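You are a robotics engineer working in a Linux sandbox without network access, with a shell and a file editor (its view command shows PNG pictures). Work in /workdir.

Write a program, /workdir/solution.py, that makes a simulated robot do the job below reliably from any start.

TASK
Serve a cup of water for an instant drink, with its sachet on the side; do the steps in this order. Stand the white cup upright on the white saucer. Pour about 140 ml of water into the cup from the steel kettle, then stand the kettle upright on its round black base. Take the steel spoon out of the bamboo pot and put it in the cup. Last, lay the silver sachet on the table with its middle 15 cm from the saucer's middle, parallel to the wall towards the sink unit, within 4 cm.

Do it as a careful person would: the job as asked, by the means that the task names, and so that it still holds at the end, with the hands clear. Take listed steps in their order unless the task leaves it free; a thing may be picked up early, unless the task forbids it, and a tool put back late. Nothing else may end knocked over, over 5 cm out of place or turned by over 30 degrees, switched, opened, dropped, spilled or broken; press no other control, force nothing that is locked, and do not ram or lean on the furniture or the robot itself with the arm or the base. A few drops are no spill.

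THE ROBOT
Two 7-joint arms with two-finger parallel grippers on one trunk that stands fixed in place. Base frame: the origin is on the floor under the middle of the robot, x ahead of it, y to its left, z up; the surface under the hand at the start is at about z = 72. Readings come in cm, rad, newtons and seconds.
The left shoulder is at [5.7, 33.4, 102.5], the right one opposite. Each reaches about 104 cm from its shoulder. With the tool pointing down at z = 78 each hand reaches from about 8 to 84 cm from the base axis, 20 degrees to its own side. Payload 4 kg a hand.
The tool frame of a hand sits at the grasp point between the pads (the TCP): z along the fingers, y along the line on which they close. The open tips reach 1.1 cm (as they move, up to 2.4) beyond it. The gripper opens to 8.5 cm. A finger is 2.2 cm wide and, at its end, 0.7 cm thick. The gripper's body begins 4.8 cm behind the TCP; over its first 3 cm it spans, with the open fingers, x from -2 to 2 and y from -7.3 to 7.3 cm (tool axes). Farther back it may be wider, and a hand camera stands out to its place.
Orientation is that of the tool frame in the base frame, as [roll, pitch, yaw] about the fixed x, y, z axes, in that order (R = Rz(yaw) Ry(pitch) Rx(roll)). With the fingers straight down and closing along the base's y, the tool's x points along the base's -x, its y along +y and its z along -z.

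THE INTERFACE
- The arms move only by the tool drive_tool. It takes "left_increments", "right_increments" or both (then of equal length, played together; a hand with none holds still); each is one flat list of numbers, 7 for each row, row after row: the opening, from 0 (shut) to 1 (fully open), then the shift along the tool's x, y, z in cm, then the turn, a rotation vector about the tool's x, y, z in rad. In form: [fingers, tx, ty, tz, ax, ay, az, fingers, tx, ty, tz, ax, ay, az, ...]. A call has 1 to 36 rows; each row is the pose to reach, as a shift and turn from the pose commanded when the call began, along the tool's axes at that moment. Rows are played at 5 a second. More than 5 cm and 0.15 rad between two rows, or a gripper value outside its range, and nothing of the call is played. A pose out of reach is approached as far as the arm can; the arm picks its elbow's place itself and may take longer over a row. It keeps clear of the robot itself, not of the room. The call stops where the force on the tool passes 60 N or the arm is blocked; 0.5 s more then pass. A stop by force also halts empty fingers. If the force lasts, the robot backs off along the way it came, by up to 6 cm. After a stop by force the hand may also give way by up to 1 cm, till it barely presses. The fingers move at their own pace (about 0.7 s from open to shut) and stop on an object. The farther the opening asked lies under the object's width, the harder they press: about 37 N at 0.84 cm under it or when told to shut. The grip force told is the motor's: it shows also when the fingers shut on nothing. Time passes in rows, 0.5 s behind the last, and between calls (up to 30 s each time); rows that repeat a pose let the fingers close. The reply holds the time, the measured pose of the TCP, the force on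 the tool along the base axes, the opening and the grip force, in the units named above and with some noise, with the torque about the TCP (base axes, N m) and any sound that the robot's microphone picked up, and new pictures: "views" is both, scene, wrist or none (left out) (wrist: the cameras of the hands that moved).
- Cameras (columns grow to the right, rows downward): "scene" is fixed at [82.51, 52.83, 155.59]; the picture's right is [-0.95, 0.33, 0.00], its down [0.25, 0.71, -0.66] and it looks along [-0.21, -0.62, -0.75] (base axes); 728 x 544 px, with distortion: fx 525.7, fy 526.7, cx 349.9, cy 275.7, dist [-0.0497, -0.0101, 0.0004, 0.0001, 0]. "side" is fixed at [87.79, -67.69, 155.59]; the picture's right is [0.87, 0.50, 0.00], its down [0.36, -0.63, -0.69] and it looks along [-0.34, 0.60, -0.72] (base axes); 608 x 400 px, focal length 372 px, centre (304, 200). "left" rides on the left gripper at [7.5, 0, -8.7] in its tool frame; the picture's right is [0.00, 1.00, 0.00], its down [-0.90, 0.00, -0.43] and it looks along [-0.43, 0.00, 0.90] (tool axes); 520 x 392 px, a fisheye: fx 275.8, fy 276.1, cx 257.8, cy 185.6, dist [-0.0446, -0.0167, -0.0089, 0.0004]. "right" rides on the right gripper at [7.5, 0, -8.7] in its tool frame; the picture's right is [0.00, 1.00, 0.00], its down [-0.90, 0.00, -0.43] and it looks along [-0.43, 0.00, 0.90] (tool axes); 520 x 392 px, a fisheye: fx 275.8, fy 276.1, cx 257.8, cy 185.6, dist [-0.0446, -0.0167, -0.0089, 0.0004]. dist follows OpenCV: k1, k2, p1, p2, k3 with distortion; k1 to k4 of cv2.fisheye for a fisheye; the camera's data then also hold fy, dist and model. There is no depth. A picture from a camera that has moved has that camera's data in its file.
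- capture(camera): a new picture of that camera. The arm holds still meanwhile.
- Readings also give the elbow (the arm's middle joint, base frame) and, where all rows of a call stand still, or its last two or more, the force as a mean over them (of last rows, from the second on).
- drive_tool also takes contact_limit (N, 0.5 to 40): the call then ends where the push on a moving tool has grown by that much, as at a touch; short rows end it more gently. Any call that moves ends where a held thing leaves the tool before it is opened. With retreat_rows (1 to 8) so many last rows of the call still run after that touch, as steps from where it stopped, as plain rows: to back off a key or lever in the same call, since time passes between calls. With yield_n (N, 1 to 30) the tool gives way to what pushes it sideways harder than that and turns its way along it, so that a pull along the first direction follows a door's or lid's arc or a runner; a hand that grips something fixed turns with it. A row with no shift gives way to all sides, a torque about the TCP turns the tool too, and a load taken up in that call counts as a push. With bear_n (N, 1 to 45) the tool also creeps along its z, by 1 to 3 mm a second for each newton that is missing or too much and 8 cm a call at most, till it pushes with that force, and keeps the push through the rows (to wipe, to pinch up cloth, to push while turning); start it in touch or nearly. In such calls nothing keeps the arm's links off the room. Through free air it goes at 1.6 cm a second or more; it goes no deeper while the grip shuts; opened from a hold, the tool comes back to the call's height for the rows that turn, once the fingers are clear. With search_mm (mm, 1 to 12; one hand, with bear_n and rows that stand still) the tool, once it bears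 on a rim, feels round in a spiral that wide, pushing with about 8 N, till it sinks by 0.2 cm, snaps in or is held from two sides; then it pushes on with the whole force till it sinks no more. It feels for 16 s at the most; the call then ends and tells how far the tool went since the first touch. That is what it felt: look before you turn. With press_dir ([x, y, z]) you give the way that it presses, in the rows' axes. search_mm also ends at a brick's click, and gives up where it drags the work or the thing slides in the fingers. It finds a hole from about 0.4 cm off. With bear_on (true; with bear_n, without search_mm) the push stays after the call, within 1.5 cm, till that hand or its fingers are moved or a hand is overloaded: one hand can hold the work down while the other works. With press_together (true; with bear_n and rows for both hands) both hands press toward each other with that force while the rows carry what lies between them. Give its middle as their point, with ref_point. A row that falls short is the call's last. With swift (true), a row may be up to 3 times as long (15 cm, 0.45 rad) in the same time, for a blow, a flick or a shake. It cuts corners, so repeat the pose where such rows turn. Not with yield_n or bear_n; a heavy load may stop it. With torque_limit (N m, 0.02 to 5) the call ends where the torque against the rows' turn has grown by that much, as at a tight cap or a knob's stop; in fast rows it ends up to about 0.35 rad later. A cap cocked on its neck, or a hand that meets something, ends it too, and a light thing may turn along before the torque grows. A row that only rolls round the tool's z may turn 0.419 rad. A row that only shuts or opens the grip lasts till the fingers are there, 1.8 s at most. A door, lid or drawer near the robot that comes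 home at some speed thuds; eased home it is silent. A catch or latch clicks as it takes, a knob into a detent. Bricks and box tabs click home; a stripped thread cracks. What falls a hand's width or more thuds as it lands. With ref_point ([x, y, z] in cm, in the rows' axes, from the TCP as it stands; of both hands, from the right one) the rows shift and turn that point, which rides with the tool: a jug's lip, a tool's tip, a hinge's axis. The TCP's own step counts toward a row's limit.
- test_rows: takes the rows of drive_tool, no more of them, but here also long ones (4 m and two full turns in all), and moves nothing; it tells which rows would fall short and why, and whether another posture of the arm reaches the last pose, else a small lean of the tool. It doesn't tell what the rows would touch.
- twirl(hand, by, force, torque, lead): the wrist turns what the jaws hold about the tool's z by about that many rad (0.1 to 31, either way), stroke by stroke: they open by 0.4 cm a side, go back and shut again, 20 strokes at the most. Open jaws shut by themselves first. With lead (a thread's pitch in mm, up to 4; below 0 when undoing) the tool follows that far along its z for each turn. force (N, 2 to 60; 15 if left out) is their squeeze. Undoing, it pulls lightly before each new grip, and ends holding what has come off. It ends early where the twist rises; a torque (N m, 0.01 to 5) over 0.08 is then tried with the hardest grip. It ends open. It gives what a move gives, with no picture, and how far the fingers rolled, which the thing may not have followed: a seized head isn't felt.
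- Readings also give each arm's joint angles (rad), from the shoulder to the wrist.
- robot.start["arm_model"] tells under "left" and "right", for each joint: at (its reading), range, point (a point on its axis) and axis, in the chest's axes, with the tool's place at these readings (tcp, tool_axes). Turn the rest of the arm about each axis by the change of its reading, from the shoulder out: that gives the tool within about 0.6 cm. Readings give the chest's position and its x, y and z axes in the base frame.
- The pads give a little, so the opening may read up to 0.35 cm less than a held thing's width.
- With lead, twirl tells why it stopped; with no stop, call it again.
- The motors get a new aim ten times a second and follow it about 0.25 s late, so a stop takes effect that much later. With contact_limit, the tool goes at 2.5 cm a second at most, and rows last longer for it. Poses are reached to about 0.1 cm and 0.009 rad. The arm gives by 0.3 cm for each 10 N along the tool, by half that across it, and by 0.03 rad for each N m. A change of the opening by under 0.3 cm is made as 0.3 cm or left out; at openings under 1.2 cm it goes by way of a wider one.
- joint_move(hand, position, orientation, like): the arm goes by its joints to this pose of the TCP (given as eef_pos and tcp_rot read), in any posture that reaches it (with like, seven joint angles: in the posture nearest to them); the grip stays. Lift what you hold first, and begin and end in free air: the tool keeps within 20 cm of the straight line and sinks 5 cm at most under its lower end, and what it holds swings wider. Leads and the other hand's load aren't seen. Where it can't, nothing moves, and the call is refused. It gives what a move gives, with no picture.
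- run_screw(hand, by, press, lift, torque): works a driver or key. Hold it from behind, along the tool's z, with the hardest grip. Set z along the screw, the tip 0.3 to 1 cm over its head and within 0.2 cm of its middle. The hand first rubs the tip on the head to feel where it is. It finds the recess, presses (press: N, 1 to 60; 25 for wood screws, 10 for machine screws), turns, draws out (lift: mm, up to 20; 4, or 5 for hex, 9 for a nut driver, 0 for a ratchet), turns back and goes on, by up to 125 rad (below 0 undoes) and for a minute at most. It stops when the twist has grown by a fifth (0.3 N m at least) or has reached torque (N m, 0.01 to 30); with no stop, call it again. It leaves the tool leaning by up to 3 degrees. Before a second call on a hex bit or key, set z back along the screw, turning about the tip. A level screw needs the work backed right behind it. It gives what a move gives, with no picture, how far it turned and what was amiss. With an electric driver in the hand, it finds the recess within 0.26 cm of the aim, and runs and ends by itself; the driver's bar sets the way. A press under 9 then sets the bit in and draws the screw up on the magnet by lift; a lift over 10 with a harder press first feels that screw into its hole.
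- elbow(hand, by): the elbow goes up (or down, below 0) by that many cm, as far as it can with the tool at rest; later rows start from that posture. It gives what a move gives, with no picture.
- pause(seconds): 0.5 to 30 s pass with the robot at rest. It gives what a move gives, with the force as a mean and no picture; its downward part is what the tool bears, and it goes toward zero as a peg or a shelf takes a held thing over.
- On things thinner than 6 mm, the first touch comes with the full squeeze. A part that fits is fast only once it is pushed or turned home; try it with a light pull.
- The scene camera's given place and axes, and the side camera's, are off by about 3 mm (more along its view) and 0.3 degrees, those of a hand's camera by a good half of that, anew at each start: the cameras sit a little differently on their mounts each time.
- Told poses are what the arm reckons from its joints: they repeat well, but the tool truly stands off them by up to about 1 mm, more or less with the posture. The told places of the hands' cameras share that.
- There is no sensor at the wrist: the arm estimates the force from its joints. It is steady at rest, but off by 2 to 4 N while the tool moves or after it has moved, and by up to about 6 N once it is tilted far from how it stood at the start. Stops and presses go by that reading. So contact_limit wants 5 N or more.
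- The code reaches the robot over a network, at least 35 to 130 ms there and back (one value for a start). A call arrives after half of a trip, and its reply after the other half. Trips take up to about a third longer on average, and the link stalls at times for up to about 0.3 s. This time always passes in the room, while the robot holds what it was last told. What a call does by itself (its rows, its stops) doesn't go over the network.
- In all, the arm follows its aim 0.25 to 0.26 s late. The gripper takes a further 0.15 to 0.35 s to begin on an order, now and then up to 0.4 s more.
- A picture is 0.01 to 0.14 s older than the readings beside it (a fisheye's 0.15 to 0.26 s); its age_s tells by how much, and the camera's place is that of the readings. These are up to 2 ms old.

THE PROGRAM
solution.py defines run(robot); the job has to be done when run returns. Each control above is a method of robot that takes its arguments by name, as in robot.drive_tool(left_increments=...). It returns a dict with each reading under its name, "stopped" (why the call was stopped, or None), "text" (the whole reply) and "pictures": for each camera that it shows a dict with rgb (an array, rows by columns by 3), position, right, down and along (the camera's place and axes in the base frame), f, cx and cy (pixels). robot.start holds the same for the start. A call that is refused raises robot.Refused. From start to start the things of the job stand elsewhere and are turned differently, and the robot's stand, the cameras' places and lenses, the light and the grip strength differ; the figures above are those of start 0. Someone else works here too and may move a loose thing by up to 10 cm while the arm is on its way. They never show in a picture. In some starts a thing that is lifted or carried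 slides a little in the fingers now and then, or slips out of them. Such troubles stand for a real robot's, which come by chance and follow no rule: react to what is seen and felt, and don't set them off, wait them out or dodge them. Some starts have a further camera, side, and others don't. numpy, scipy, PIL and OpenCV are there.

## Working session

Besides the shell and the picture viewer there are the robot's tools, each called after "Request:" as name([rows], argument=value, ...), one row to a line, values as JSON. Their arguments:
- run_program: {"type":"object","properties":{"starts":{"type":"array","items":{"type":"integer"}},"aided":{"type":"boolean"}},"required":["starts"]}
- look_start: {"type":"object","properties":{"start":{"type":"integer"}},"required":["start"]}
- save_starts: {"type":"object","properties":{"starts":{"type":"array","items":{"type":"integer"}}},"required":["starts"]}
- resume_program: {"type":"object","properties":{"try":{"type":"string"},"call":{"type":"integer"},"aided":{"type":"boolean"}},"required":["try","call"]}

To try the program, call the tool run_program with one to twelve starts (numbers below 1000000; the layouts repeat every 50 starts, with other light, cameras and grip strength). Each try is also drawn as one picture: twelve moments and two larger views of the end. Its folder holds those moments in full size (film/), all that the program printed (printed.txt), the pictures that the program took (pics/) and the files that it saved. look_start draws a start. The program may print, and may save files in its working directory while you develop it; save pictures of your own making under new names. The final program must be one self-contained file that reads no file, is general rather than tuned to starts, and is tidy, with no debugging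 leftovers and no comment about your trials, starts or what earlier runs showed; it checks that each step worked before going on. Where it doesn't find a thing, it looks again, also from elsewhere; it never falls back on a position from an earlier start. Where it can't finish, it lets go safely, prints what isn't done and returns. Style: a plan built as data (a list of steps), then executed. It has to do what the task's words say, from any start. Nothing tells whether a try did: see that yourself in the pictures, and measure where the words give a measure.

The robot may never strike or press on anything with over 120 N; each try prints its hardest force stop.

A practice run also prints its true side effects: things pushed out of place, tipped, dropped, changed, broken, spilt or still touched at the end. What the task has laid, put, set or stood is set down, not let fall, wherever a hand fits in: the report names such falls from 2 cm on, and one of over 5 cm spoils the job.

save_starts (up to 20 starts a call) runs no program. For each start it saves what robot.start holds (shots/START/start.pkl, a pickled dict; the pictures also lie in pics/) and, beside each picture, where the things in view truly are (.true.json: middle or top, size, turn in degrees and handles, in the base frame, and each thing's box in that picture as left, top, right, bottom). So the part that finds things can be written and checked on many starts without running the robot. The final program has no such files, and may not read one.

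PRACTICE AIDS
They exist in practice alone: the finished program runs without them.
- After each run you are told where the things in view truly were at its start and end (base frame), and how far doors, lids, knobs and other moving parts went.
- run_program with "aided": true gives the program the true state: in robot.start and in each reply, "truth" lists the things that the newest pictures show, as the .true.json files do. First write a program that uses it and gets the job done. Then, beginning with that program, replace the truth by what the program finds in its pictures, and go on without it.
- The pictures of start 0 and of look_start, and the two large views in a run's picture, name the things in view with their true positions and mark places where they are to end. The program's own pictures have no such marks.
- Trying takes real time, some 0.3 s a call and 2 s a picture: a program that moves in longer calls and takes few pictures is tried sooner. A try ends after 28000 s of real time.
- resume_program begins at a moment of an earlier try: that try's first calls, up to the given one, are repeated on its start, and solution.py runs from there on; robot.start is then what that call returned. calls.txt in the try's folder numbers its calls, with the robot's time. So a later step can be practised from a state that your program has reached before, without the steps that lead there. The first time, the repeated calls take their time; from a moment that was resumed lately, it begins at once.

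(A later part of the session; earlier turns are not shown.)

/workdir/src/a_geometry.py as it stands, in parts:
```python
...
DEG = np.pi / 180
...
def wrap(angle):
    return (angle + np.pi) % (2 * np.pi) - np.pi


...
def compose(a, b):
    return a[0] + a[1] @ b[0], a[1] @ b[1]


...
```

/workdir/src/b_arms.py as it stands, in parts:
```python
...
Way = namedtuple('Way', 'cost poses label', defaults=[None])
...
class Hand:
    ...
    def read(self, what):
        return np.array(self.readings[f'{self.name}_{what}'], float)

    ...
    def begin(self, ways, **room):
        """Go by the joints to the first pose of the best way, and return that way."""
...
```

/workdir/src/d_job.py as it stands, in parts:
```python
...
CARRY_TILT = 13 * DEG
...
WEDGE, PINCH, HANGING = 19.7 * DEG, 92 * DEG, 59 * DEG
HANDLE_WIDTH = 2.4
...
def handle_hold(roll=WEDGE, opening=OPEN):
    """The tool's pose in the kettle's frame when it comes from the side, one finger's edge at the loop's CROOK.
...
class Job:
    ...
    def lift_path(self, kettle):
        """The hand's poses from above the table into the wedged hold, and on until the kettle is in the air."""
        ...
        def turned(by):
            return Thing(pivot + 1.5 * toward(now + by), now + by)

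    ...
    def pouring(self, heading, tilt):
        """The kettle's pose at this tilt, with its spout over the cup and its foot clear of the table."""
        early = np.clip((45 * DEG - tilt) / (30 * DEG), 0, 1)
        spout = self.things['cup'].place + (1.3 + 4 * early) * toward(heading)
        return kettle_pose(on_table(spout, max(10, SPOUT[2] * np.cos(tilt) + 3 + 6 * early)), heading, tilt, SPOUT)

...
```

```bash
cd /workdir && cat src/b_arms.py
```

```text
# ---------------------------------------------------------------- arms

OPEN = 8.5
CAMERA = (np.array([7.5, 0.0, -8.7]), frame([-0.43, 0.0, 0.903], np.array([1.0, 0.0, 0.0])))
# Balls (x, y, z, radius) round the gripper's body, its camera and the wrist, in the tool frame.
WRIST_BALLS = np.array([[0, 0, -7.5, 2.9], [0, 0, -11.5, 4.3], [0, 0, -16, 4.7], [0, 0, -21, 4.7],
                        [0, 0, -26, 4.9], [0, 0, -31, 5.3], [7.3, 0, -10.2, 2.7], [-5, 0, -11, 2.5],
                        [6, 2.2, -17.5, 2.6], [6, -2.2, -17.5, 2.6]])
# Upright cylinders (x, y, radius, top) round the robot's own stand.
STAND = [(0, 0, 4, 200), (6, 33, 5.5, 108), (6, -33, 5.5, 108)] + [(4, y, 13, 74) for y in range(-36, 37, 9)]
SHELF = (23, 133)  # how far the wall shelf stands out, and the height of its underside
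HOME = np.array([-1.0, 0.4, -0.9, 1.55, 0.35, 1.4, 1.3])  # joint angles with the hand high and to its own side

Way = namedtuple('Way', 'cost poses label', defaults=[None])


def finger_balls(opening):
    half = opening / 2
    side = [[0, half + 0.4, 0.6, 1.2], [0, half + 0.8, -1.5, 1.4], [0, half + 1.4, -3.8, 1.7],
            [0, 3.6 + 0.35 * half, -6.5, 2.1]]
    return np.vstack([side, np.multiply(side, [1, -1, 1, 1])])


class Chain:
    """Kinematics of one arm, for many postures at once."""

    def __init__(self, start, name):
        model, chest = start['arm_model'][name], np.array(start['chest position'])
        self.zero = np.array(model['at'])
        self.points = np.array(model['point']) + chest
        self.axes = np.array([unit(axis) for axis in model['axis']])
        self.tcp = np.array(model['tcp']) + chest
        self.tool = Rotation.from_matrix(np.transpose(model['tool_axes'])).as_matrix()
        self.low, self.high = np.array(model['range']).T
        self.low[[1, 3, 5]] = -0.6, 0.25, 0.2  # keep away from a straight elbow and a straight wrist

    def forward(self, q):
        """Tool places and rotations, and the joints' points and axes."""
        rot, shift = np.tile(np.eye(3), (len(q), 1, 1)), np.zeros((len(q), 3))
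        points, axes = np.empty((len(q), 7, 3)), np.empty((len(q), 7, 3))
        for i in range(7):
            points[:, i], axes[:, i] = rot @ self.points[i] + shift, rot @ self.axes[i]
            rot = rot @ turn(np.outer(q[:, i] - self.zero[i], self.axes[i]))
            shift = points[:, i] - rot @ self.points[i]
        return rot @ self.tcp + shift, rot @ self.tool, points, axes

    def approach(self, q, place, rot, rounds):
        """Least-motion steps toward a pose, as the arm's controller takes them; also the miss in cm."""
        for left in range(rounds, -1, -1):
            at, facing, points, axes = self.forward(q)
            error = np.hstack([(place - at) / 100, turn_vector(rot @ facing.transpose(0, 2, 1))])
            if not left:
                return q, np.linalg.norm(error * [100, 100, 100, 30, 30, 30], axis=1)
            jac = np.concatenate([np.cross(axes, at[:, None] - points) / 100, axes], 2)
            for _ in range(2):
                gram = jac.transpose(0, 2, 1) @ jac + 2e-4 * np.eye(6)
                step = (jac @ np.linalg.solve(gram, error[..., None]))[..., 0]
                jac[((q <= self.low) & (step < 0)) | ((q >= self.high) & (step > 0))] = 0
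            q = np.clip(q + step / np.maximum(1, np.abs(step).max(1, keepdims=True) / 0.4), self.low, self.high)

    def balls(self, q, on_tool):
        """Centres and radii of balls round the arm (the upper arm's come first) and round on_tool."""
        at, facing, points, _ = self.forward(q)
        parts = np.linspace(0, 1, 5)[None, :, None]
        shoulder, elbow, wrist = (points[:, i, None] for i in (1, 3, 5))
        links = [(shoulder + parts * (elbow - shoulder))[:, 2:], (elbow + parts * (wrist - elbow))[:, 1:4]]
        tool = at[:, None] + on_tool[:, :3] @ facing.transpose(0, 2, 1)
        return np.concatenate(links + [tool], 1), np.r_[[5.5] * 3, [5.0] * 3, on_tool[:, 3]]


class Hand:
    """One arm with its gripper and camera: plans ways through the room and drives along them."""

    def __init__(self, robot, name, readings, room):
        self.robot, self.name, self.readings, self.room = robot, name, readings, room
        self.chain = Chain(robot.start, name)
        self.random = np.random.default_rng(0)
        self.other = None
        self.load = np.zeros((0, 4))
        self.asked = OPEN
        self.aim = self.pose

    def read(self, what):
        return np.array(self.readings[f'{self.name}_{what}'], float)

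    @property
    def pose(self):
        return self.read('eef_pos'), Rotation.from_euler('xyz', self.read('tcp_rot')).as_matrix()

    @property
    def joints(self):
        return self.read('joint angles')

    @property
    def opening(self):
        return float(self.read('opening'))

    def call(self, control, **arguments):
        reply = getattr(self.robot, control)(**arguments)
        self.readings.update(reply)
        return reply

    def look(self):
        return Picture(self.call('capture', camera=self.name)['pictures'][self.name])

    def wait(self, seconds):
        self.call('pause', seconds=float(seconds))

    # planning

    def clearance(self, q, near=(), opening=OPEN, load=None):
        """The least gap to the room and the rest of the robot; fingers and load may touch what is named in near."""
        load = self.load if load is None else load
        centres, radii = self.chain.balls(q, np.vstack([WRIST_BALLS, finger_balls(opening), load]))
        body = 6 + len(WRIST_BALLS)

        def gap_to(posts, part):
            x, y, radius, top = np.array(posts, float).T
            c = centres[:, part, None]
            side, above = np.hypot(c[..., 0] - x, c[..., 1] - y) - radius, c[..., 2] - top
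            gap = np.hypot(np.maximum(side, 0), np.maximum(above, 0)) + np.minimum(np.maximum(side, above), 0)
            return (gap - radii[part, None]).min((1, 2))

        to_wall = self.room.wall - centres[..., 0]
        to_shelf = np.maximum(to_wall - SHELF[0], SHELF[1] - centres[..., 2])
        gaps = [gap_to(STAND, slice(3, None)) - 1, (np.minimum(to_wall, to_shelf) - radii).min(1),
                (centres[..., 2] - radii)[:, :body if near else None].min(1) - TABLE]
        for name, posts in self.room.posts().items():
            gaps.append(gap_to(posts, slice(0, body if name in near else None)))
        theirs, sizes = self.other.chain.balls(self.other.joints[None],
                                               np.vstack([WRIST_BALLS, finger_balls(OPEN), self.other.load]))
        squares = (centres ** 2).sum(2)[..., None] + (theirs[0] ** 2).sum(1) - 2 * centres @ theirs[0].T
        gaps.append((np.sqrt(np.maximum(squares, 0)) - radii[:, None] - sizes).min((1, 2)) - 3)
        return np.min(gaps, 0)

    def rate(self, q, paths, **room):
        """Follow paths (as many poses each) from the postures q: the cost of each, infinite if it can't be done."""
        counts = [max(steps_between(path[i], path[i + 1], 6, 0.25) for path in paths) for i in range(len(paths[0]) - 1)]
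        fine = [[path[0]] + [pose for i, n in enumerate(counts) for pose in between(path[i], path[i + 1], n)]
                for path in paths]
        each = len(q) // len(paths)
        miss, gap, margin = np.zeros(len(q)), np.full(len(q), np.inf), np.full(len(q), np.inf)
        for poses in zip(*fine):
            place, rot = (np.repeat(part, each, 0) for part in zip(*poses))
            q, error = self.chain.approach(q, place, rot, 3)
            miss, gap = np.maximum(miss, error), np.minimum(gap, self.clearance(q, **room))
            margin = np.minimum(margin, np.minimum(q - self.chain.low, self.chain.high - q).min(1))
        cost = 0.5 * np.maximum(0, 3 - gap) ** 2 + 25 * np.maximum(0, 0.3 - margin) ** 2
        return np.where((miss < 0.3) & (gap > 0.2), cost, np.inf)

    def rank(self, ways, **room):
        """Triples (cost, way, first posture) of the ways that the arm can follow, the best first."""
        tries = max(8, 240 // len(ways))
        seeds = self.random.uniform([-1.6, 0.1, -2.0, 0.8, -1, 0.8, -2.7], [0.6, 1.8, 0.6, 2.0, 1, 1.8, 2.7], (len(ways), tries, 7))
        seeds[:, 0] = self.joints
        place, rot = (np.repeat(part, tries, 0) for part in zip(*(way.poses[0] for way in ways)))
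        q = self.chain.approach(np.clip(seeds.reshape(-1, 7), self.chain.low, self.chain.high), place, rot, 25)[0]
        cost = self.rate(q, [way.poses for way in ways], **room) + np.repeat([way.cost for way in ways], tries)
        cost += 0.25 * np.linalg.norm(q - self.joints, axis=1)
        return [(cost[i], ways[i // tries], q[i]) for i in np.argsort(cost) if np.isfinite(cost[i])]

    def route(self, goal):
        """Postures that lead to the goal along clear straight lines in joint space, or None."""
        start = self.joints
        need = min(2.0, self.clearance(np.array([start, goal])).min() - 0.3)
        parts = np.linspace(0, 1, 16)[:, None]
        spread = self.random.normal(0, 1, (150, 7)) * self.random.uniform(0.1, 0.7, (150, 1))
        vias = np.clip((start + goal) / 2 + spread, self.chain.low + 0.1, self.chain.high - 0.1)
        vias = sorted(vias, key=lambda via: np.linalg.norm(via - start) + np.linalg.norm(goal - via))
        for via in [(start + goal) / 2] + vias:
            line = np.vstack([start + parts * (via - start), via + parts * (goal - via)])
            if self.clearance(line).min() > need:
                return [via, goal]
        return None

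    def begin(self, ways, **room):
        """Go by the joints to the first pose of the best way, and return that way."""
        for _, way, q in self.rank(ways, **room)[:6]:
            route = self.route(q)
            if route:
                self.travel(route)
                self.follow([way.poses[0]])
                return way
        raise Trouble(f'the {self.name} arm finds no clear way')

    def choose(self, ways, **room):
        """The best of the ways that lead on from the present pose."""
        costs = self.rate(np.tile(self.joints, (len(ways), 1)), [[self.aim] + way.poses for way in ways], **room)
        costs += [way.cost for way in ways]
        if not np.isfinite(costs.min()):
            raise Trouble(f'the {self.name} arm finds no clear way on')
        return ways[int(np.argmin(costs))]

    # moving

    def set_joints(self, q):
        place, rot = (part[0] for part in self.chain.forward(q[None])[:2])
        reply = self.call('joint_move', hand=self.name, position=place.tolist(), like=q.tolist(),
                          orientation=Rotation.from_matrix(rot).as_euler('xyz').tolist())
        self.aim = self.pose
        if reply['stopped']:
            raise Trouble(f'the {self.name} arm was stopped on its way')

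    def travel(self, route):
        """Drive the tool along the route if the arm would keep near its postures, else move the joints themselves."""
        ends = [self.joints] + route
        line = np.vstack([np.linspace(a, b, 2 + int(np.abs(b - a).max() / 0.05))[1:] for a, b in zip(ends, route)])
        poses, kept = list(zip(*self.chain.forward(line)[:2])), [self.aim]
        for pose, then in zip(poses, poses[1:]):
            if steps_between(kept[-1], then, 4.5, 0.14) > 1:
                kept.append(pose)
        kept = kept[1:] + poses[-1:]
        track = [self.joints[None]]
        for pose in kept:
            track.append(self.chain.approach(track[-1], *pose, 4)[0])
        track = np.vstack(track)
        if (np.abs(track[-1] - route[-1]).max() < 0.7 and np.abs(np.diff(track, axis=0)).max() < 0.4
                and self.clearance(track).min() > min(1.5, self.clearance(line).min() - 0.3)):
            self.follow(kept, 4.6, 0.145)
            route = route[-1:]
        for goal in route:
            change = np.abs(goal - self.joints).max()
            if change > 0.15:
                for q in np.linspace(self.joints, goal, 2 + int(change))[1:]:
                    self.set_joints(q)

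    def drive(self, rows, **options):
        """Play rows (pose, opening) in one call. Returns why it stopped, or None."""
        to_tool, numbers = inverse(self.aim), []
        for pose, opening in rows:
            shift, rot = compose(to_tool, pose)
            numbers += [min(1.0, max(0.0, opening / OPEN)), *shift, *turn_vector(rot)]
        stopped = self.call('drive_tool', **{f'{self.name}_increments': [float(n) for n in numbers]}, **options)['stopped']
        self.aim, self.asked = rows[-1]
        if stopped or steps_between(self.aim, self.pose, 1.2, 0.15) > 1:
            self.aim = self.pose
            return stopped or 'fell short'
        return None

    def rows(self, poses, shift, angle, opening=None):
        opening = self.asked if opening is None else opening
        return [(pose, opening) for a, b in zip([self.aim] + poses, poses)
                for pose in between(a, b, steps_between(a, b, shift, angle))]

    def follow(self, poses, shift=3.0, angle=0.1, opening=None, **options):
        """Move the tool through the poses, in steps of at most shift and angle."""
        rows = self.rows(poses, shift, angle, opening)
        for first in range(0, len(rows), 36):
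            stopped = self.drive(rows[first:first + 36], **options)
            if stopped:
                raise Trouble(f'{self.name} hand: {stopped}')

    def feel(self, pose, shift=0.4, limit=6, opening=None):
        """Move gently toward the pose; True if something was touched on the way."""
        return bool(self.drive(self.rows([pose], shift, 0.04, opening)[:36], contact_limit=limit))

    def grip(self, opening):
        self.drive([(self.aim, opening)])

    def go_home(self):
        if np.abs(self.joints - HOME).max() < 0.2:
            return
        route = self.route(HOME)
        if not route:
            raise Trouble(f'the {self.name} arm finds no clear way home')
        self.travel(route)
```

```bash
cd /workdir && cat src/c_vision.py src/d_job.py
```

```text
# ---------------------------------------------------------------- seeing

Thing = namedtuple('Thing', 'place heading', defaults=[0.0])  # the middle of its foot, and where its handle points

CUP_RADIUS, CUP_HEIGHT = 4.65, 6.0
CUP_INSIDE = np.array([[1.2, 3.0], [1.5, 3.25], [2.0, 3.5], [3.0, 3.85], [4.5, 4.12], [6.0, 4.25]])  # height, radius


class Picture:
    """A camera's picture with its lens model."""

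    def __init__(self, data):
        self.data = data
        self.rgb = np.asarray(data['rgb'], np.float32)
        self.eye = np.array(data['position'], float)
        self.axes = np.array([data['right'], data['down'], data['along']], float)

    def project(self, points):
        x, y, z = np.moveaxis((points - self.eye) @ self.axes.T, -1, 0)
        k, off_axis = self.data.get('dist'), np.arctan2(np.hypot(x, y), z)
        if self.data.get('model') == 'fisheye':
            scale = off_axis * np.polyval([*k[::-1], 1], off_axis ** 2) / (np.hypot(x, y) + 1e-9)
        else:
            scale = 1 / np.maximum(z, 1e-3)
            if k is not None:
                scale = scale * np.polyval([k[4], k[1], k[0], 1], (x * x + y * y) * scale ** 2)
        u = self.data['cx'] + self.data['f'] * x * scale
        v = self.data['cy'] + self.data.get('fy', self.data['f']) * y * scale
        widest = 1.3 if self.data.get('model') == 'fisheye' else 0.87
        return np.where(off_axis[..., None] < widest, np.stack([u, v], -1), -1e3)

    def sample(self, points, image=None):
        """The picture's values at a two-dimensional array of points; NaN outside it."""
        at = self.project(points).astype(np.float32)
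        return cv2.remap(self.rgb if image is None else image, at[..., 0], at[..., 1], cv2.INTER_LINEAR,
                         borderValue=(np.nan,) * 4)


def ring(centre, radii, heights, angles):
    """Points on circles about an upright axis: one row for each radius and height, one column for each angle."""
    radii, heights = np.broadcast_arrays(radii, heights)
    outward = np.stack([np.cos(angles), np.sin(angles), 0 * angles], -1)
    return centre + radii[:, None, None] * outward + heights[:, None, None] * UP


def water_in(picture, empty, cup):
    """The millilitres in the cup, from the line below which its far wall has darkened since the picture empty."""
    heights = np.arange(0.7, 5.9, 0.05)
    radii = np.interp(heights, *CUP_INSIDE.T)
    wall = ring(cup, radii, heights, heading_of(cup - picture.eye) + np.linspace(-0.9, 0.9, 31))
    darker = np.log((empty.sample(wall) + 5) / (picture.sample(wall) + 5)) @ [0.5, 0.35, 0.15]
    edge = np.r_[np.ones(7), 0, -np.ones(7)][:, None] / 7
    drop = np.median(cv2.filter2D(darker, -1, edge, borderType=cv2.BORDER_REPLICATE), 1)
    line = int(np.argmax(drop))
    if drop[line] < 0.07:
        return 0.0
    return float(np.sum(np.pi * radii[:line] ** 2 * (heights[:line] > CUP_INSIDE[0, 0])) * 0.05)


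# ---------------------------------------------------------------- the job

WATER = 140  # ml
SAUCER_WELL, BASE_TOP = 0.5, 1.6

# The kettle's frame has its origin in the middle of the foot, x toward the handle and z up.
SPOUT, TOE = np.array([-8.3, 0.0, 19.8]), np.array([-8.0, 0.0, 0.0])
KETTLE_BALLS = np.array([[0, 0, 8.3, 7.9], [0, 0, 15, 7], [-7, 0, 19, 1.8], [10, 0, 19.5, 2.8], [13.5, 0, 14, 2]]
                        + [[*(6.2 * toward(a) + 2.2 * UP), 2.5] for a in np.arange(8) * 45 * DEG])
CARRY_TILT = 13 * DEG
CROOK = np.array([12.55, 0.0, 15.0])
WEDGE, PINCH, HANGING = 19.7 * DEG, 92 * DEG, 59 * DEG
HANDLE_WIDTH = 2.4
ROLLS, ROLL_OPENINGS = np.array([27, 30, 45, 60, 75, 95]) * DEG, [OPEN, 8.0, 6.2, 5.0, 4.2, 3.5]


class Room:
    """Where the things are believed to be."""

    def __init__(self):
        self.things = {}
        self.wall, self.edge = 90.0, 45.0

    def posts(self):
        """Upright cylinders (x, y, radius, top) round each thing."""
        shapes = {'cup': [(0, 4.9, 6.2), (6.2, 1.4, 5.8)], 'saucer': [(0, 7.3, 1.9)], 'base': [(0, 9.2, 2.3)],
                  'kettle': [(0, 8.3, 3), (0, 7.8, 12), (0, 6.8, 22.3), (-7, 1.6, 20.3), (8.5, 1.8, 22.3),
                             (11, 1.8, 22.3), (13.5, 1.7, 19.5)],
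                  'pot': [(0, 4.3, 10.2)], 'bowl': [(0, 2.6, 3)], 'sachet': [(0, 4.4, 1.3)], 'mug': [(0, 6.5, 9.8)]}
        return {name: [(*(place + out * toward(heading))[:2], radius, place[2] + top) for out, radius, top in shapes[name]]
                for name, (place, heading) in self.things.items() if name in shapes}


def on_table(place, height=0.0):
    return np.array([place[0], place[1], TABLE + height])


def pointing_down(heading, lean=0.0):
    """The tool's rotation with its camera toward heading, and its wrist leant that way too."""
    return frame(-UP * np.cos(lean) - toward(heading) * np.sin(lean), toward(heading))


def viewing(eye, target, up):
    """The tool's pose when its camera looks from eye at target, with up at the picture's top."""
    return compose((eye, frame(target - eye, up)), inverse(CAMERA))


def kettle_pose(place, heading, tilt=0.0, point=np.zeros(3)):
    """The kettle's pose with this point of it at place, tipped toward its spout by tilt."""
    rot = turn(heading * UP) @ turn([0, -tilt, 0])
    return place - rot @ point, rot


def handle_hold(roll=WEDGE, opening=OPEN):
    """The tool's pose in the kettle's frame when it comes from the side, one finger's edge at the loop's CROOK.

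    At the roll WEDGE the other finger of the wide-open hand is under the handle's lower bend: the weight wedges the
    handle between the two as in a spanner, so no squeeze is needed. At the roll PINCH the pads lie flat on the handle.
    """
    rot = turn([0, -roll, 0]) @ frame([0, -1, 0], toward(0))
    return CROOK + rot @ [-1.1, -opening / 2, 0.8 - 1.25 * (1 - (opening / OPEN) ** 2.5)], rot


class Job:
    def __init__(self, robot):
        self.room, readings = Room(), dict(robot.start)
        self.things = self.room.things
        self.left, self.right = (Hand(robot, name, readings, self.room) for name in ('left', 'right'))
        self.left.other, self.right.other = self.right, self.left
        self.robot = robot

    def use(self, hand):
        """The hand, once the other one is out of its way."""
        hand.other.go_home()
        return hand

    # the cup

    def cup_to_saucer(self):
        hand, saucer = self.use(self.left), self.things['saucer'].place

        def ways():
            cup = self.things['cup']
            for side in cup.heading + np.arange(70, 291, 27.5) * DEG:
                for camera in side + np.array([90, -90]) * DEG:
                    rot, rim = pointing_down(camera), 4.4 * toward(side) + 6.2 * UP
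                    take, put = (cup.place + rim, rot), (saucer + rim + SAUCER_WELL * UP + 0.7 * toward(side), rot)
                    yield Way(0, [raised(take, 12), take, raised(take, 12), raised(put, 12), put])

        self.measure(hand, 'saucer')
        self.measure(hand, 'cup')
        _, take, high, over, put = hand.begin(list(ways()), near=['cup', 'saucer'], opening=3.5).poses
        hand.follow([raised(take, 4)], opening=3.5)
        if hand.feel(take, 1.0, 8):
            raise Trouble('the fingers met the cup\'s rim')
        hand.grip(0)
        hand.follow([high, over, raised(put, 1.8)], 2.5)
        hand.feel(raised(put, -1), 0.3)
        hand.grip(3)
        hand.follow([raised(hand.aim, 3), raised(hand.aim, 12)], 2)
        self.things['cup'] = Thing(on_table(saucer, SAUCER_WELL), self.things['cup'].heading)
        self.measure(hand, 'cup')

    # the kettle

    def lift_path(self, kettle):
        """The hand's poses from above the table into the wedged hold, and on until the kettle is in the air."""
        standing, hold = kettle_pose(*kettle), handle_hold()
        loose = hold[0] + [0.1, 0, -0.3], turn([0, -13 * DEG, 0]) @ hold[1]
        tipped = kettle_pose(compose(standing, (TOE, np.eye(3)))[0], kettle.heading, CARRY_TILT, TOE)
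        beside = compose(standing, backed(loose, 6.5))
        return [raised(backed(beside, 3), 14), beside, compose(standing, loose), compose(standing, hold),
                compose(tipped, hold), raised(compose(tipped, hold), 9)]

    def turn_kettle(self):
        """Turn the kettle where it stands, by the top of its handle, until the right hand can take it from the side."""
        hand = self.use(self.right)
        self.measure(hand, 'kettle')
        place, now = self.things.pop('kettle')
        pivot = place - 1.5 * toward(now)

        def turned(by):
            return Thing(pivot + 1.5 * toward(now + by), now + by)

        goals = list(np.arange(120, 241, 10) * DEG) + [now] * int(abs(wrap(now - np.pi)) < 65 * DEG)
        ways = [Way(1.2 * abs(wrap(goal - 185 * DEG)) + 1.5 * (goal != now) + 0.3 * abs(wrap(goal - now)),
                    self.lift_path(turned(wrap(goal - now))), wrap(goal - now)) for goal in goals]
        ranked = hand.rank(ways, near=['kettle'])
        self.things['kettle'] = Thing(place, now)
        if not ranked:
            raise Trouble('the kettle is out of reach')
        if not ranked[0][1].label:
            return
        ways = []
        for by in list(dict.fromkeys(way.label for _, way, _ in ranked if way.label))[:3]:
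            for lean in np.array([-20, -10, 0, 12]) * DEG:
                for flip in (0, np.pi):
                    pinch = np.array([10.3, 0, 19.7]), pointing_down(0, lean) @ turn(flip * UP)
                    arc = [compose(kettle_pose(*turned(part)), pinch) for part in np.linspace(0, by, 13)]
                    ways.append(Way(len(ways) // 8 + abs(lean), [backed(arc[0], 9)] + arc + [backed(arc[-1], 9)], by))
        self.things['kettle'] = Thing(place - 3 * UP, now)
        way = hand.begin(ways, near=['kettle'])
        hand.follow([backed(way.poses[1], 4)], opening=6.5)
        if hand.feel(way.poses[1], 1.0, 8):
            raise Trouble('the fingers met the kettle\'s handle')
        hand.grip(0)
        hand.follow(way.poses[2:-1], 2, 0.08)
        hand.grip(6.5)
        hand.follow(way.poses[-1:])
        self.things['kettle'] = turned(way.label)

    def bear(self, rows):
        """Play rows with the kettle in the hand. It rests loosely there, which the robot may take for a loss."""
        while rows:
            stopped = self.right.drive(rows[:36])
            if stopped and 'left the tool' not in stopped:
                raise Trouble(f'right hand: {stopped}')
            row = int(stopped.split('row ')[1].split()[0]) if stopped else 36
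            rows = rows[min(row, max(1, len(rows) - 1)) if stopped else 36:]

    def carry(self, poses, shift, angle):
        """Move the kettle through its poses in the present hold."""
        self.bear(self.right.rows([compose(pose, self.hold) for pose in poses], shift, angle))

    def change_hold(self, kettle, to_pinch):
        """Roll the hand about the finger that the balanced kettle hangs on, from the wedge to the pinch or back."""
        rolls = np.linspace(WEDGE, PINCH, 22)
        holds = [(handle_hold(roll, opening), opening) for roll, opening in zip(rolls, np.interp(rolls, ROLLS, ROLL_OPENINGS))]
        pinch = handle_hold(PINCH, HANDLE_WIDTH)
        holds += [(handle_hold(PINCH, opening), opening) for opening in (3.2, 2.8, HANDLE_WIDTH)]
        holds += [(pinch, opening) for opening in (2.0, 1.6, 1.2, 1.2)]
        holds = holds if to_pinch else holds[::-1]
        for i in range(0,len(holds),5):
            self.bear([(compose(kettle, hold), opening) for hold, opening in holds[i:i+5]])
            self.hold=holds[i:i+5][-1][0]; self.note('roll')
        self.hold = holds[-1][0]

    def take_kettle(self):
        hand = self.use(self.right)
        self.measure(hand, 'kettle')
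        kettle = self.things['kettle']
        _, beside, inside, seated, tipped, lifted = hand.begin([Way(0, self.lift_path(kettle))], near=['kettle']).poses
        hand.follow([beside], opening=OPEN)
        if hand.feel(inside, 0.8, 7):
            raise Trouble('the fingers met the kettle\'s handle')
        self.hold = handle_hold()
        self.bear(hand.rows([seated], 1, 0.04))
        self.bear(hand.rows([tipped], 0.7, 0.03))
        self.bear(hand.rows([lifted], 1.5, 0.03))
        del self.things['kettle']
        to_kettle = inverse(self.hold)
        hand.load = np.c_[KETTLE_BALLS[:, :3] @ to_kettle[1].T + to_kettle[0], KETTLE_BALLS[:, 3]]
        self.note('lift')

    def pouring(self, heading, tilt):
        """The kettle's pose at this tilt, with its spout over the cup and its foot clear of the table."""
        early = np.clip((45 * DEG - tilt) / (30 * DEG), 0, 1)
        spout = self.things['cup'].place + (1.3 + 4 * early) * toward(heading)
        return kettle_pose(on_table(spout, max(10, SPOUT[2] * np.cos(tilt) + 3 + 6 * early)), heading, tilt, SPOUT)

    def pour(self):
        hand, cup = self.right, self.things['cup'].place
        tilts = np.array([CARRY_TILT, 30 * DEG, 45 * DEG, HANGING])
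        ways = []
        for h in np.arange(130, 271, 10) * DEG:
            poses = [compose(self.pouring(h, tilt), self.hold) for tilt in tilts]
            poses += [compose(self.pouring(h, tilt), handle_hold(PINCH, HANDLE_WIDTH)) for tilt in (HANGING, 80 * DEG)]
            ways.append(Way(0.5 * abs(h - 200 * DEG), poses, h))
        heading = hand.choose(ways, near=['cup', 'saucer'], load=np.zeros((0, 4))).label
        self.carry([self.pouring(heading, tilt) for tilt in tilts[:2]], 2, 0.06)
        views = [Way(abs(abs(wrap(side - heading)) - 110 * DEG), [viewing(cup + 16 * toward(side) + 22 * UP, cup + 6 * UP, UP)])
                 for side in np.arange(-180, 180, 15) * DEG if abs(wrap(side - heading)) > 70 * DEG]
        self.left.begin(views)
        self.left.wait(0.5)
        empty = self.left.look()
        cup = self.sight(empty, 'cup').place
        tilt, water = HANGING, 0
        self.carry([self.pouring(heading, 45 * DEG), self.pouring(heading, tilt)], 1.5, 0.04)
        self.note('hang')
        self.change_hold(self.pouring(heading, tilt), True)
        while water < WATER - 6 and tilt < 84 * DEG:
            before, water = water, water_in(self.left.look(), empty, cup)
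            self.note('%.1f:%.0f' % (tilt / DEG, water), False)
            if water - before > 4:
                hand.wait(0.7)
            elif water < WATER - 6:
                tilt += DEG * (np.clip((WATER - water) / 45, 0.4, 2) if water else 1.5)
                self.carry([self.pouring(heading, tilt)], 1, 0.015)
        self.carry([self.pouring(heading, HANGING)], 1.5, 0.05)
        self.change_hold(self.pouring(heading, HANGING), False)
        self.carry([self.pouring(heading, tilt) for tilt in tilts[2::-1]], 1.5, 0.05)
        self.water = water_in(self.left.look(), empty, cup)
        self.note('back %.0f' % self.water)
        self.left.go_home()

    def kettle_to_base(self):
        hand, base = self.right, on_table(self.things['base'].place, BASE_TOP)
        ways = [Way(0, self.lift_path(Thing(base, h))[::-1], h) for h in np.arange(70, 231, 10) * DEG]
        way = hand.choose(ways, near=['base', 'sachet'], load=np.zeros((0, 4)))
        over, tipped, seated, inside, beside, clear = way.poses
        self.bear(hand.rows([over], 2.5, 0.06))
        self.note('over')
        self.bear(hand.rows([tipped], 1, 0.03))
        self.note('toe')
        self.bear(hand.rows([seated], 0.7, 0.03))
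        self.note('down')
        hand.load = np.zeros((0, 4))
        self.bear(hand.rows([inside], 1, 0.04))
        self.bear(hand.rows([beside], 1, 0.04))
        hand.follow([clear])
        self.things['kettle'] = Thing(base, way.label)
```

```bash
cd /workdir && cat dev/hook.py dev/build.sh dev/mock.py dev/cam.py dev/sheet.py
```

```text
import pickle, time, traceback
LOG=[]
NAMES={'cup':'cup','saucer':'saucer','kettle':'electric kettle','base':'kettle base','sachet':'drink sachet','pot':'bamboo pot','spoon':'spoon'}
def truth(rep):
    t=rep.get('truth') or []
    if isinstance(t,dict): t=t['things']
    return {a['name']:a for a in t}
def true_thing(T,name):
    a=T.get(NAMES.get(name))
    if a is None: return None
    c=np.array(a.get('centre',a.get('top')),float); h=a['yaw']*DEG
    c=c-{'cup':1.35,'kettle':3.45}.get(name,0)*toward(h)
    c[2]=a['foot_top_z'][0] if name in('cup','kettle') else TABLE
    return Thing(c,h)
def true_kettle(t):
    K=t['electric kettle']
    pts=[(K['centre'],[3.45,0,10.9]),(K['handles'][0],[13.92,0,12.5])]
    if 'kettle lid' in t: pts+=[(t['kettle lid']['centre'],[-0.05,0,20.6]),(t['kettle lid']['pivot'],[6.3,0,20.6])]
    if 'kettle switch' in t: pts+=[(t['kettle switch']['centre'],[10.6,0,21.7])]
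    if len(pts)<3: return None
    A=np.array([p[0] for p in pts],float); B=np.array([p[1] for p in pts],float)
    Rk=Rotation.align_vectors(A-A.mean(0),B-B.mean(0))[0].as_matrix()
    return A.mean(0)-Rk@B.mean(0),Rk
_call=Hand.call
TAG=['']; QUIET=True
def call(self,control,**kw):
    rep=_call(self,control,**kw)
    if control=='capture' and 'pictures' in rep:
        pic=rep['pictures'][kw['camera']]
        LOG.append(dict(tag=TAG[0],cam=kw['camera'],pic=pic,truth=truth(rep),state={k:v for k,v in self.readings.items() if k not in('pictures','arm_model','truth','text')}))
    if 'text' in rep:
        r=self.readings; n=self.name
        open('trace.txt','a').write('%.1f %s %s %s p%s F%s M%s g%.2f/%.0f %s\n'%(r['clock'],TAG[0],n[0],control[:5],r[n+'_eef_pos'],r[n+'_force'],r[n+'_moment'],r[n+'_opening'],r[n+'_gripper_force'],rep['text'].split('chest axes')[-1].split(']]')[-1].replace('\n',' | ')[:300]))
    if rep.get('stopped') and not QUIET: print('   stop',self.name,TAG[0],rep['stopped'][:90])
    return rep
Hand.call=call
class DevJob(Job):
    verbose=True
    def survey(self):
        T=truth(self.robot.start); t=T['pale worktable top']; t=np.array(t.get('top',t.get('centre')))
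        for n in ('cup','saucer','kettle','base','sachet'):
            a=true_thing(T,n)
            if a is None: print('no truth',n)
            else: self.things[n]=a
        self.things['pot']=Thing(t+[2.3,29,0]); self.things['mug']=Thing(t+[15.3,-38,0])
        self.things['bowl']=Thing(t+[2.3-3.8,29+3,13]); self.room.wall=t[0]+36.75; self.room.edge=t[0]-36.75
    def measure(self,hand,name):
        top={'kettle':21,'cup':6}.get(name,1); target=self.things[name].place+top*UP
        ways=[Way(t*2,[viewing(target+24*(UP*np.cos(t)+toward(h)*np.sin(t)),target,toward(h))]) for h in np.arange(0,360,30)*DEG for t in (0.15,0.35)]
        hand.asked=OPEN; hand.begin(ways); TAG[0]=name
        self.things[name]=self.sight(hand.look(),name)
    def sight(self,pic,name):
        return (LOG and true_thing(LOG[-1]['truth'],name)) or self.things[name]
    def note(self,tag,shoot=True):
        if not self.verbose: return
        h=self.right; TAG[0]=tag
        if shoot: h.call('capture',camera='right')
        if not LOG: return
        LOG[-1]['tag']=tag; T=LOG[-1]['truth']
        k=true_kettle(T) if 'electric kettle' in T else None
        if k is None: print(' ',tag,'unseen'); return
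        want=compose(h.aim,inverse(self.hold)); e=turn_vector(want[1].T@k[1])/DEG
        tilt=np.arccos(k[1][2,2])/DEG; d=compose(k,(SPOUT,np.eye(3)))[0]-compose(want,(SPOUT,np.eye(3)))[0]
        C=compose(compose(inverse(k),h.pose),(np.array([1.1,h.opening/2,0]),np.eye(3)))[0]
        print('  %-8s t%.0f tilt %.1f r%.0f t%.1f y%.0f sp %s crook %s g%.1f/%.0f'%(tag,h.readings['clock'],tilt,e[0],-e[1],e[2],d.round(1),C.round(1),h.opening,h.read('gripper_force'))); return
        print('  %-9s t%.0f tilt %.1f err r%.0f t%.1f y%.0f foot %s spout %s tcp %s g%.1f/%.0f Fz%.0f'%(tag,h.readings['clock'],tilt,e[0],-e[1],e[2],(k[0]-want[0]).round(1),d.round(1),compose(inverse(k),h.pose)[0].round(1),h.opening,h.read('gripper_force'),h.read('force')[2]))
def dev_run(robot,steps,cls=DevJob):
    job=cls(robot); ok=True
    try:
        for s in steps:
            TAG[0]=s; getattr(job,s)()
    except Trouble as e: print('TROUBLE in',s,e); ok=False
    except Exception: traceback.print_exc(file=__import__('sys').stdout); ok=False
    if LOG: pickle.dump(LOG,open('log.pkl','wb'))
    return job,ok
#!/bin/bash
# dev/build.sh step step ...  -> aided development build
cd /workdir; cat src/[a-d]*.py dev/hook.py > solution.py
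echo "np.set_printoptions(precision=2,suppress=True,linewidth=200)
def run(robot):
    dev_run(robot,'$*'.split())" >> solution.py
"""kinematic offline test: python3 dev/mock.py 'range(50)' step step ..."""
import sys,glob,json,pickle,time
src=''.join(open(f).read() for f in sorted(glob.glob('/workdir/src/[a-d]*.py')))+open('/workdir/dev/hook.py').read()
exec(compile(src,'all','exec'))
np.set_printoptions(precision=2,suppress=True,linewidth=200)
class Mock:
    class Refused(Exception): pass
    def __init__(s,i):
        s.start=pickle.load(open(f'/workdir/shots/{i}/start.pkl','rb')); T={}
        for f in glob.glob(f'/workdir/shots/{i}/pics/*.true.json'):
            for t in json.load(open(f))['things']: T[t['name']]=t
        s.start['truth']=list(T.values()); s.t=0; s.ch={}; s.q={}; s.cmd={}; s.g={}; s.jm=0
        for h in ('left','right'):
            c=s.ch[h]=Chain(s.start,h); c.low,c.high=np.array(s.start['arm_model'][h]['range']).T; s.q[h]=np.array(s.start[h+'_joint angles']); s.cmd[h]=s.fk(h); s.g[h]=8.5
    def fk(s,h): return tuple(a[0] for a in s.ch[h].forward(s.q[h][None])[:2])
    def rep(s):
        r={'stopped':None,'clock':s.t}
        for h in ('left','right'):
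            p,R=s.fk(h); r.update({h+'_eef_pos':p,h+'_tcp_rot':Rotation.from_matrix(R).as_euler('xyz'),h+'_joint angles':s.q[h],h+'_opening':s.g[h]})
        return r
    def drive_tool(s,**kw):
        for h in ('left','right'):
            if h+'_increments' in kw:
                rows=np.reshape(kw[h+'_increments'],(-1,7)); assert len(rows)<=36; last=s.cmd[h]
                for r in rows:
                    pose=compose(s.cmd[h],(r[1:4],turn(r[4:]))); assert steps_between(last,pose,5,0.15)==1; last=pose
                    s.q[h]=s.ch[h].approach(s.q[h][None],*pose,4)[0][0]; s.g[h]=max(0.7,r[0]*8.5)
                s.cmd[h]=last; s.t+=0.5+0.2*len(rows)
        return s.rep()
    def joint_move(s,hand,position,orientation,like):
        d=0.7+np.abs(s.q[hand]-like).max()/0.35; s.t+=d; s.jm+=d; s.q[hand]=np.array(like); s.cmd[hand]=s.fk(hand); return s.rep()
    def pause(s,seconds): s.t+=seconds; return s.rep()
Hand.look=lambda s:None
cnt=[0]
def water_in(*a):
    cnt[0]+=1; return max(0,(cnt[0]-12)*4)+0.0 if cnt[0]<17 else 140
DevJob.verbose=False
_b,_c=Hand.begin,Hand.choose
def lab(w):
    if isinstance(w.label,float): print('%.0f'%(w.label/DEG),end=' ')
    return w
Hand.begin=lambda s,*a,**k:lab(_b(s,*a,**k)); Hand.choose=lambda s,*a,**k:lab(_c(s,*a,**k))
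if __name__=='__main__':
    bad=[]
    for i in eval(sys.argv[1]):
        cnt[0]=0; m=Mock(i); t=time.time(); print(i,end=': ')
        job,ok=dev_run(m,sys.argv[2:]); print('sim %.0f (jm %.0f) cpu %.0f'%(m.t,m.jm,time.time()-t),'kettle %.0f'%(job.things['kettle'].heading/DEG) if 'kettle' in job.things else '',flush=True)
        if not ok: bad.append(i)
    print('bad',bad)
import numpy as np, cv2, pickle, json, glob
def project(pic,P):
    P=np.asarray(P,float)-pic['position']
    x=P@pic['right']; y=P@pic['down']; z=P@pic['along']
    fy=pic.get('fy',pic['f']); m=pic.get('model')
    if m=='fisheye':
        r=np.hypot(x,y)+1e-9; t=np.arctan2(r,z); k=pic['dist']; t2=t*t
        d=t*(1+t2*(k[0]+t2*(k[1]+t2*(k[2]+t2*k[3]))))/r
        d=np.where(t<1.35,d,1e3)
        u,v=x*d,y*d
    else:
        z=np.maximum(z,1e-3); u,v=x/z,y/z
        if m=='radial':
            k=pic['dist']; r2=u*u+v*v; g=1+r2*(k[0]+r2*(k[1]+r2*k[4]))
            u,v=u*g+2*k[2]*u*v+k[3]*(r2+2*u*u), v*g+k[2]*(r2+2*v*v)+2*k[3]*u*v
            u=np.where(r2<1.5,u,1e3)
    return np.stack([u*pic['f']+pic['cx'],v*fy+pic['cy']],-1)
def rectify(pic,o,ex,ey,xs,ys,interp=cv2.INTER_CUBIC):
    P=np.asarray(o,float)+xs[None,:,None]*np.asarray(ex,float)+ys[:,None,None]*np.asarray(ey,float)
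    uv=project(pic,P).astype(np.float32)
    return cv2.remap(pic['rgb'],uv[...,0],uv[...,1],interp)
def grid(im,xs,ys,step=2,col=(0,255,255)):
    im=im.copy(); ov=im.copy()
    for v in np.arange(np.ceil(xs.min()/step)*step,xs.max(),step):
        i=int(np.argmin(abs(xs-v))); ov[:,i]=col; cv2.putText(im,'%g'%v,(i-6,10),0,0.35,col,1); cv2.putText(ov,'%g'%v,(i-6,10),0,0.35,col,1)
    for v in np.arange(np.ceil(ys.min()/step)*step,ys.max(),step):
        i=int(np.argmin(abs(ys-v))); ov[i]=col; cv2.putText(im,'%g'%v,(0,i),0,0.35,col,1); cv2.putText(ov,'%g'%v,(0,i),0,0.35,col,1)
    return cv2.addWeighted(im,0.7,ov,0.3,0)
def load(i):
    s=pickle.load(open(f'/workdir/shots/{i}/start.pkl','rb')); T={}
    for f in glob.glob(f'/workdir/shots/{i}/pics/*.true.json'):
        for t in json.load(open(f))['things']: T[t['name']]=t
    return s,T
def gam(im,g=0.6): return (255*(im/255.)**g).astype(np.uint8)
import pickle, sys, cv2, numpy as np
def sheet(ims, out, cols=3, sc=1.0, tags=None):
    r=[]
    for i,im in enumerate(ims):
        im=np.ascontiguousarray(im[:,:,::-1])
        im=cv2.resize(im,(int(520*sc),int(392*sc)),interpolation=cv2.INTER_CUBIC)
        if tags: cv2.putText(im,str(tags[i]),(5,20),0,0.6,(0,255,255),2)
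        r.append(im)
    while len(r)%cols: r.append(r[0]*0)
    cv2.imwrite(out,np.vstack([np.hstack(r[i:i+cols]) for i in range(0,len(r),cols)]))
if __name__=='__main__':
    L=pickle.load(open(sys.argv[1]+'/log.pkl','rb'))
    if len(sys.argv)>5: L=[L[i] for i in eval(sys.argv[5])]
    sheet([l['pic']['rgb'] for l in L],sys.argv[2],int(sys.argv[3]),float(sys.argv[4]),[l['tag'] for l in L])
```

```bash
cd /workdir && python3 - <<'E'
import re
p='src/d_job.py'; s=open(p).read()
s=s.replace("""        ways = [Way(1.2 * abs(wrap(goal - 185 * DEG)) + 1.5 * (goal != now) + 0.3 * abs(wrap(goal - now)),
                    self.lift_path(turned(wrap(goal - now))), wrap(goal - now)) for goal in goals]
""","""        ways = [Way(1.2 * abs(wrap(goal - 185 * DEG)) + 1.5 * (goal != now) + 0.3 * abs(wrap(goal - now)),
                    self.lift_path(turned(wrap(goal - now))) + self.pour_path(heading), wrap(goal - now))
                for goal in goals for heading in POUR_HEADINGS[1::4]]
""")
s=s.replace("""        _, beside, inside, seated, tipped, lifted = hand.begin([Way(0, self.lift_path(kettle))], near=['kettle']).poses
""","""        ways = [Way(0, self.lift_path(kettle) + self.pour_path(heading)) for heading in POUR_HEADINGS[1::2]]
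        beside, inside, seated, tipped, lifted = hand.begin(ways, near=['kettle']).poses[1:6]
""")
s=s.replace("""    def pour(self):
        hand, cup = self.right, self.things['cup'].place
        tilts = np.array([CARRY_TILT, 30 * DEG, 45 * DEG, HANGING])
        ways = []
        for h in np.arange(130, 271, 10) * DEG:
            poses = [compose(self.pouring(h, tilt), self.hold) for tilt in tilts]
            poses += [compose(self.pouring(h, tilt), handle_hold(PINCH, HANDLE_WIDTH)) for tilt in (HANGING, 80 * DEG)]
            ways.append(Way(0.5 * abs(h - 200 * DEG), poses, h))
""","""    def pour_path(self, heading):
        \"\"\"The hand's poses from the kettle's arrival at the cup to its steepest tilt.\"\"\"
        return ([compose(self.pouring(heading, tilt), handle_hold()) for tilt in (CARRY_TILT, 30 * DEG, HANGING)]
                + [compose(self.pouring(heading, tilt), handle_hold(PINCH, HANDLE_WIDTH)) for tilt in (HANGING, 80 * DEG)])

    def pour(self):
        hand, cup = self.right, self.things['cup'].place
        tilts = np.array([CARRY_TILT, 30 * DEG, 45 * DEG, HANGING])
        ways = [Way(0.5 * abs(h - 200 * DEG), self.pour_path(h), h) for h in POUR_HEADINGS]
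""")
s=s.replace("""HANDLE_WIDTH = 2.4
""","""HANDLE_WIDTH = 2.4
POUR_HEADINGS = np.arange(130, 271, 10) * DEG
""")
open(p,'w').write(s)
E
export OMP_NUM_THREADS=1; (python3 dev/mock.py 'range(25)' survey cup_to_saucer turn_kettle take_kettle pour kettle_to_base > /tmp/a.txt & python3 dev/mock.py 'range(25,50)' survey cup_to_saucer turn_kettle take_kettle pour kettle_to_base > /tmp/b.txt; wait); cat /tmp/a.txt /tmp/b.txt | cut -c1-120
```

```text
0: -46 TROUBLE in take_kettle the right arm finds no clear way
sim 47 (jm 7) cpu 2 kettle -160
1: -140 TROUBLE in take_kettle the right arm finds no clear way
sim 57 (jm 10) cpu 2 kettle -170
2: 146 TROUBLE in take_kettle the right arm finds no clear way
sim 68 (jm 20) cpu 2 kettle 200
3: -27 TROUBLE in take_kettle the right arm finds no clear way
sim 51 (jm 7) cpu 2 kettle -160
4: 127 TROUBLE in take_kettle the right arm finds no clear way
sim 54 (jm 7) cpu 2 kettle 180
5: 136 TROUBLE in take_kettle the right arm finds no clear way
sim 64 (jm 18) cpu 2 kettle 200
6: -107 TROUBLE in take_kettle the right arm finds no clear way
sim 55 (jm 9) cpu 2 kettle -150
7: 146 TROUBLE in take_kettle the right arm finds no clear way
sim 60 (jm 6) cpu 2 kettle 190
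8: 140 TROUBLE in take_kettle the right arm finds no clear way
sim 58 (jm 2) cpu 2 kettle 150
9: -146 TROUBLE in take_kettle the right arm finds no clear way
sim 61 (jm 7) cpu 2 kettle -180
10: 91 200 140 sim 150 (jm 6) cpu 3 kettle 140
11: TROUBLE in take_kettle the right arm finds no clear way
sim 36 (jm 7) cpu 2 kettle 159
12: TROUBLE in take_kettle the right arm finds no clear way
sim 40 (jm 5) cpu 2 kettle 173
13: TROUBLE in take_kettle the right arm finds no clear way
sim 43 (jm 4) cpu 2 kettle -170
14: 99 TROUBLE in take_kettle the right arm finds no clear way
sim 50 (jm 7) cpu 2 kettle 200
15: -159 TROUBLE in take_kettle the right arm finds no clear way
sim 64 (jm 18) cpu 2 kettle -150
16: -145 TROUBLE in take_kettle the right arm finds no clear way
sim 58 (jm 7) cpu 2 kettle -160
17: -90 TROUBLE in take_kettle the right arm finds no clear way
sim 51 (jm 1) cpu 2 kettle -190
18: -42 TROUBLE in take_kettle the right arm finds no clear way
sim 57 (jm 20) cpu 2 kettle -200
19: TROUBLE in take_kettle the right arm finds no clear way
sim 35 (jm 5) cpu 2 kettle -169
20: -67 TROUBLE in take_kettle the right arm finds no clear way
sim 55 (jm 7) cpu 2 kettle -160
21: 48 TROUBLE in take_kettle the right arm finds no clear way
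sim 52 (jm 6) cpu 2 kettle 180
22: TROUBLE in take_kettle the right arm finds no clear way
sim 40 (jm 3) cpu 2 kettle -149
23: 137 TROUBLE in take_kettle the right arm finds no clear way
sim 68 (jm 16) cpu 2 kettle 190
24: 133 TROUBLE in take_kettle the right arm finds no clear way
sim 58 (jm 6) cpu 2 kettle 180
bad [0, 1, 2, 3, 4, 5, 6, 7, 8, 9, 11, 12, 13, 14, 15, 16, 17, 18, 19, 20, 21, 22, 23, 24]
25: -166 TROUBLE in take_kettle the right arm finds no clear way
sim 57 (jm 6) cpu 3 kettle -180
26: -74 TROUBLE in take_kettle the right arm finds no clear way
sim 53 (jm 6) cpu 2 kettle -180
27: TROUBLE in take_kettle the right arm finds no clear way
sim 39 (jm 7) cpu 2 kettle -164
28: 81 TROUBLE in take_kettle the right arm finds no clear way
sim 56 (jm 5) cpu 2 kettle 140
29: 200 170 sim 122 (jm 8) cpu 2 kettle 170
30: -162 TROUBLE in take_kettle the right arm finds no clear way
sim 53 (jm 6) cpu 2 kettle -170
31: 49 TROUBLE in take_kettle the right arm finds no clear way
sim 49 (jm 10) cpu 2 kettle 170
32: 49 TROUBLE in take_kettle the right arm finds no clear way
sim 51 (jm 10) cpu 2 kettle 180
33: -30 TROUBLE in take_kettle the right arm finds no clear way
sim 52 (jm 7) cpu 2 kettle -180
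34: 103 TROUBLE in take_kettle the right arm finds no clear way
sim 49 (jm 5) cpu 2 kettle 160
35: 130 TROUBLE in take_kettle the right arm finds no clear way
sim 52 (jm 9) cpu 2 kettle 180
36: TROUBLE in take_kettle the right arm finds no clear way
sim 40 (jm 6) cpu 2 kettle 173
37: -159 TROUBLE in take_kettle the right arm finds no clear way
sim 55 (jm 5) cpu 2 kettle -150
38: 42 TROUBLE in take_kettle the right arm finds no clear way
sim 50 (jm 6) cpu 2 kettle 170
39: 88 TROUBLE in take_kettle the right arm finds no clear way
sim 53 (jm 4) cpu 2 kettle 180
40: -101 TROUBLE in take_kettle the right arm finds no clear way
sim 64 (jm 16) cpu 2 kettle -160
41: -110 TROUBLE in take_kettle the right arm finds no clear way
sim 55 (jm 7) cpu 2 kettle -150
42: -73 TROUBLE in take_kettle the right arm finds no clear way
sim 48 (jm 6) cpu 2 kettle -190
43: 58 TROUBLE in take_kettle the right arm finds no clear way
sim 54 (jm 13) cpu 2 kettle 180
44: -51 TROUBLE in take_kettle the right arm finds no clear way
sim 57 (jm 17) cpu 2 kettle -190
45: -124 TROUBLE in take_kettle the right arm finds no clear way
sim 52 (jm 5) cpu 2 kettle -170
46: -147 TROUBLE in take_kettle the right arm finds no clear way
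sim 59 (jm 7) cpu 2 kettle -150
47: -138 TROUBLE in take_kettle the right arm finds no clear way
sim 59 (jm 6) cpu 2 kettle -180
48: -53 TROUBLE in take_kettle the right arm finds no clear way
sim 45 (jm 10) cpu 2 kettle -180
49: -159 TROUBLE in take_kettle the right arm finds no clear way
sim 58 (jm 5) cpu 2 kettle -220
bad [25, 26, 27, 28, 30, 31, 32, 33, 34, 35, 36, 37, 38, 39, 40, 41, 42, 43, 44, 45, 46, 47, 48, 49]
```

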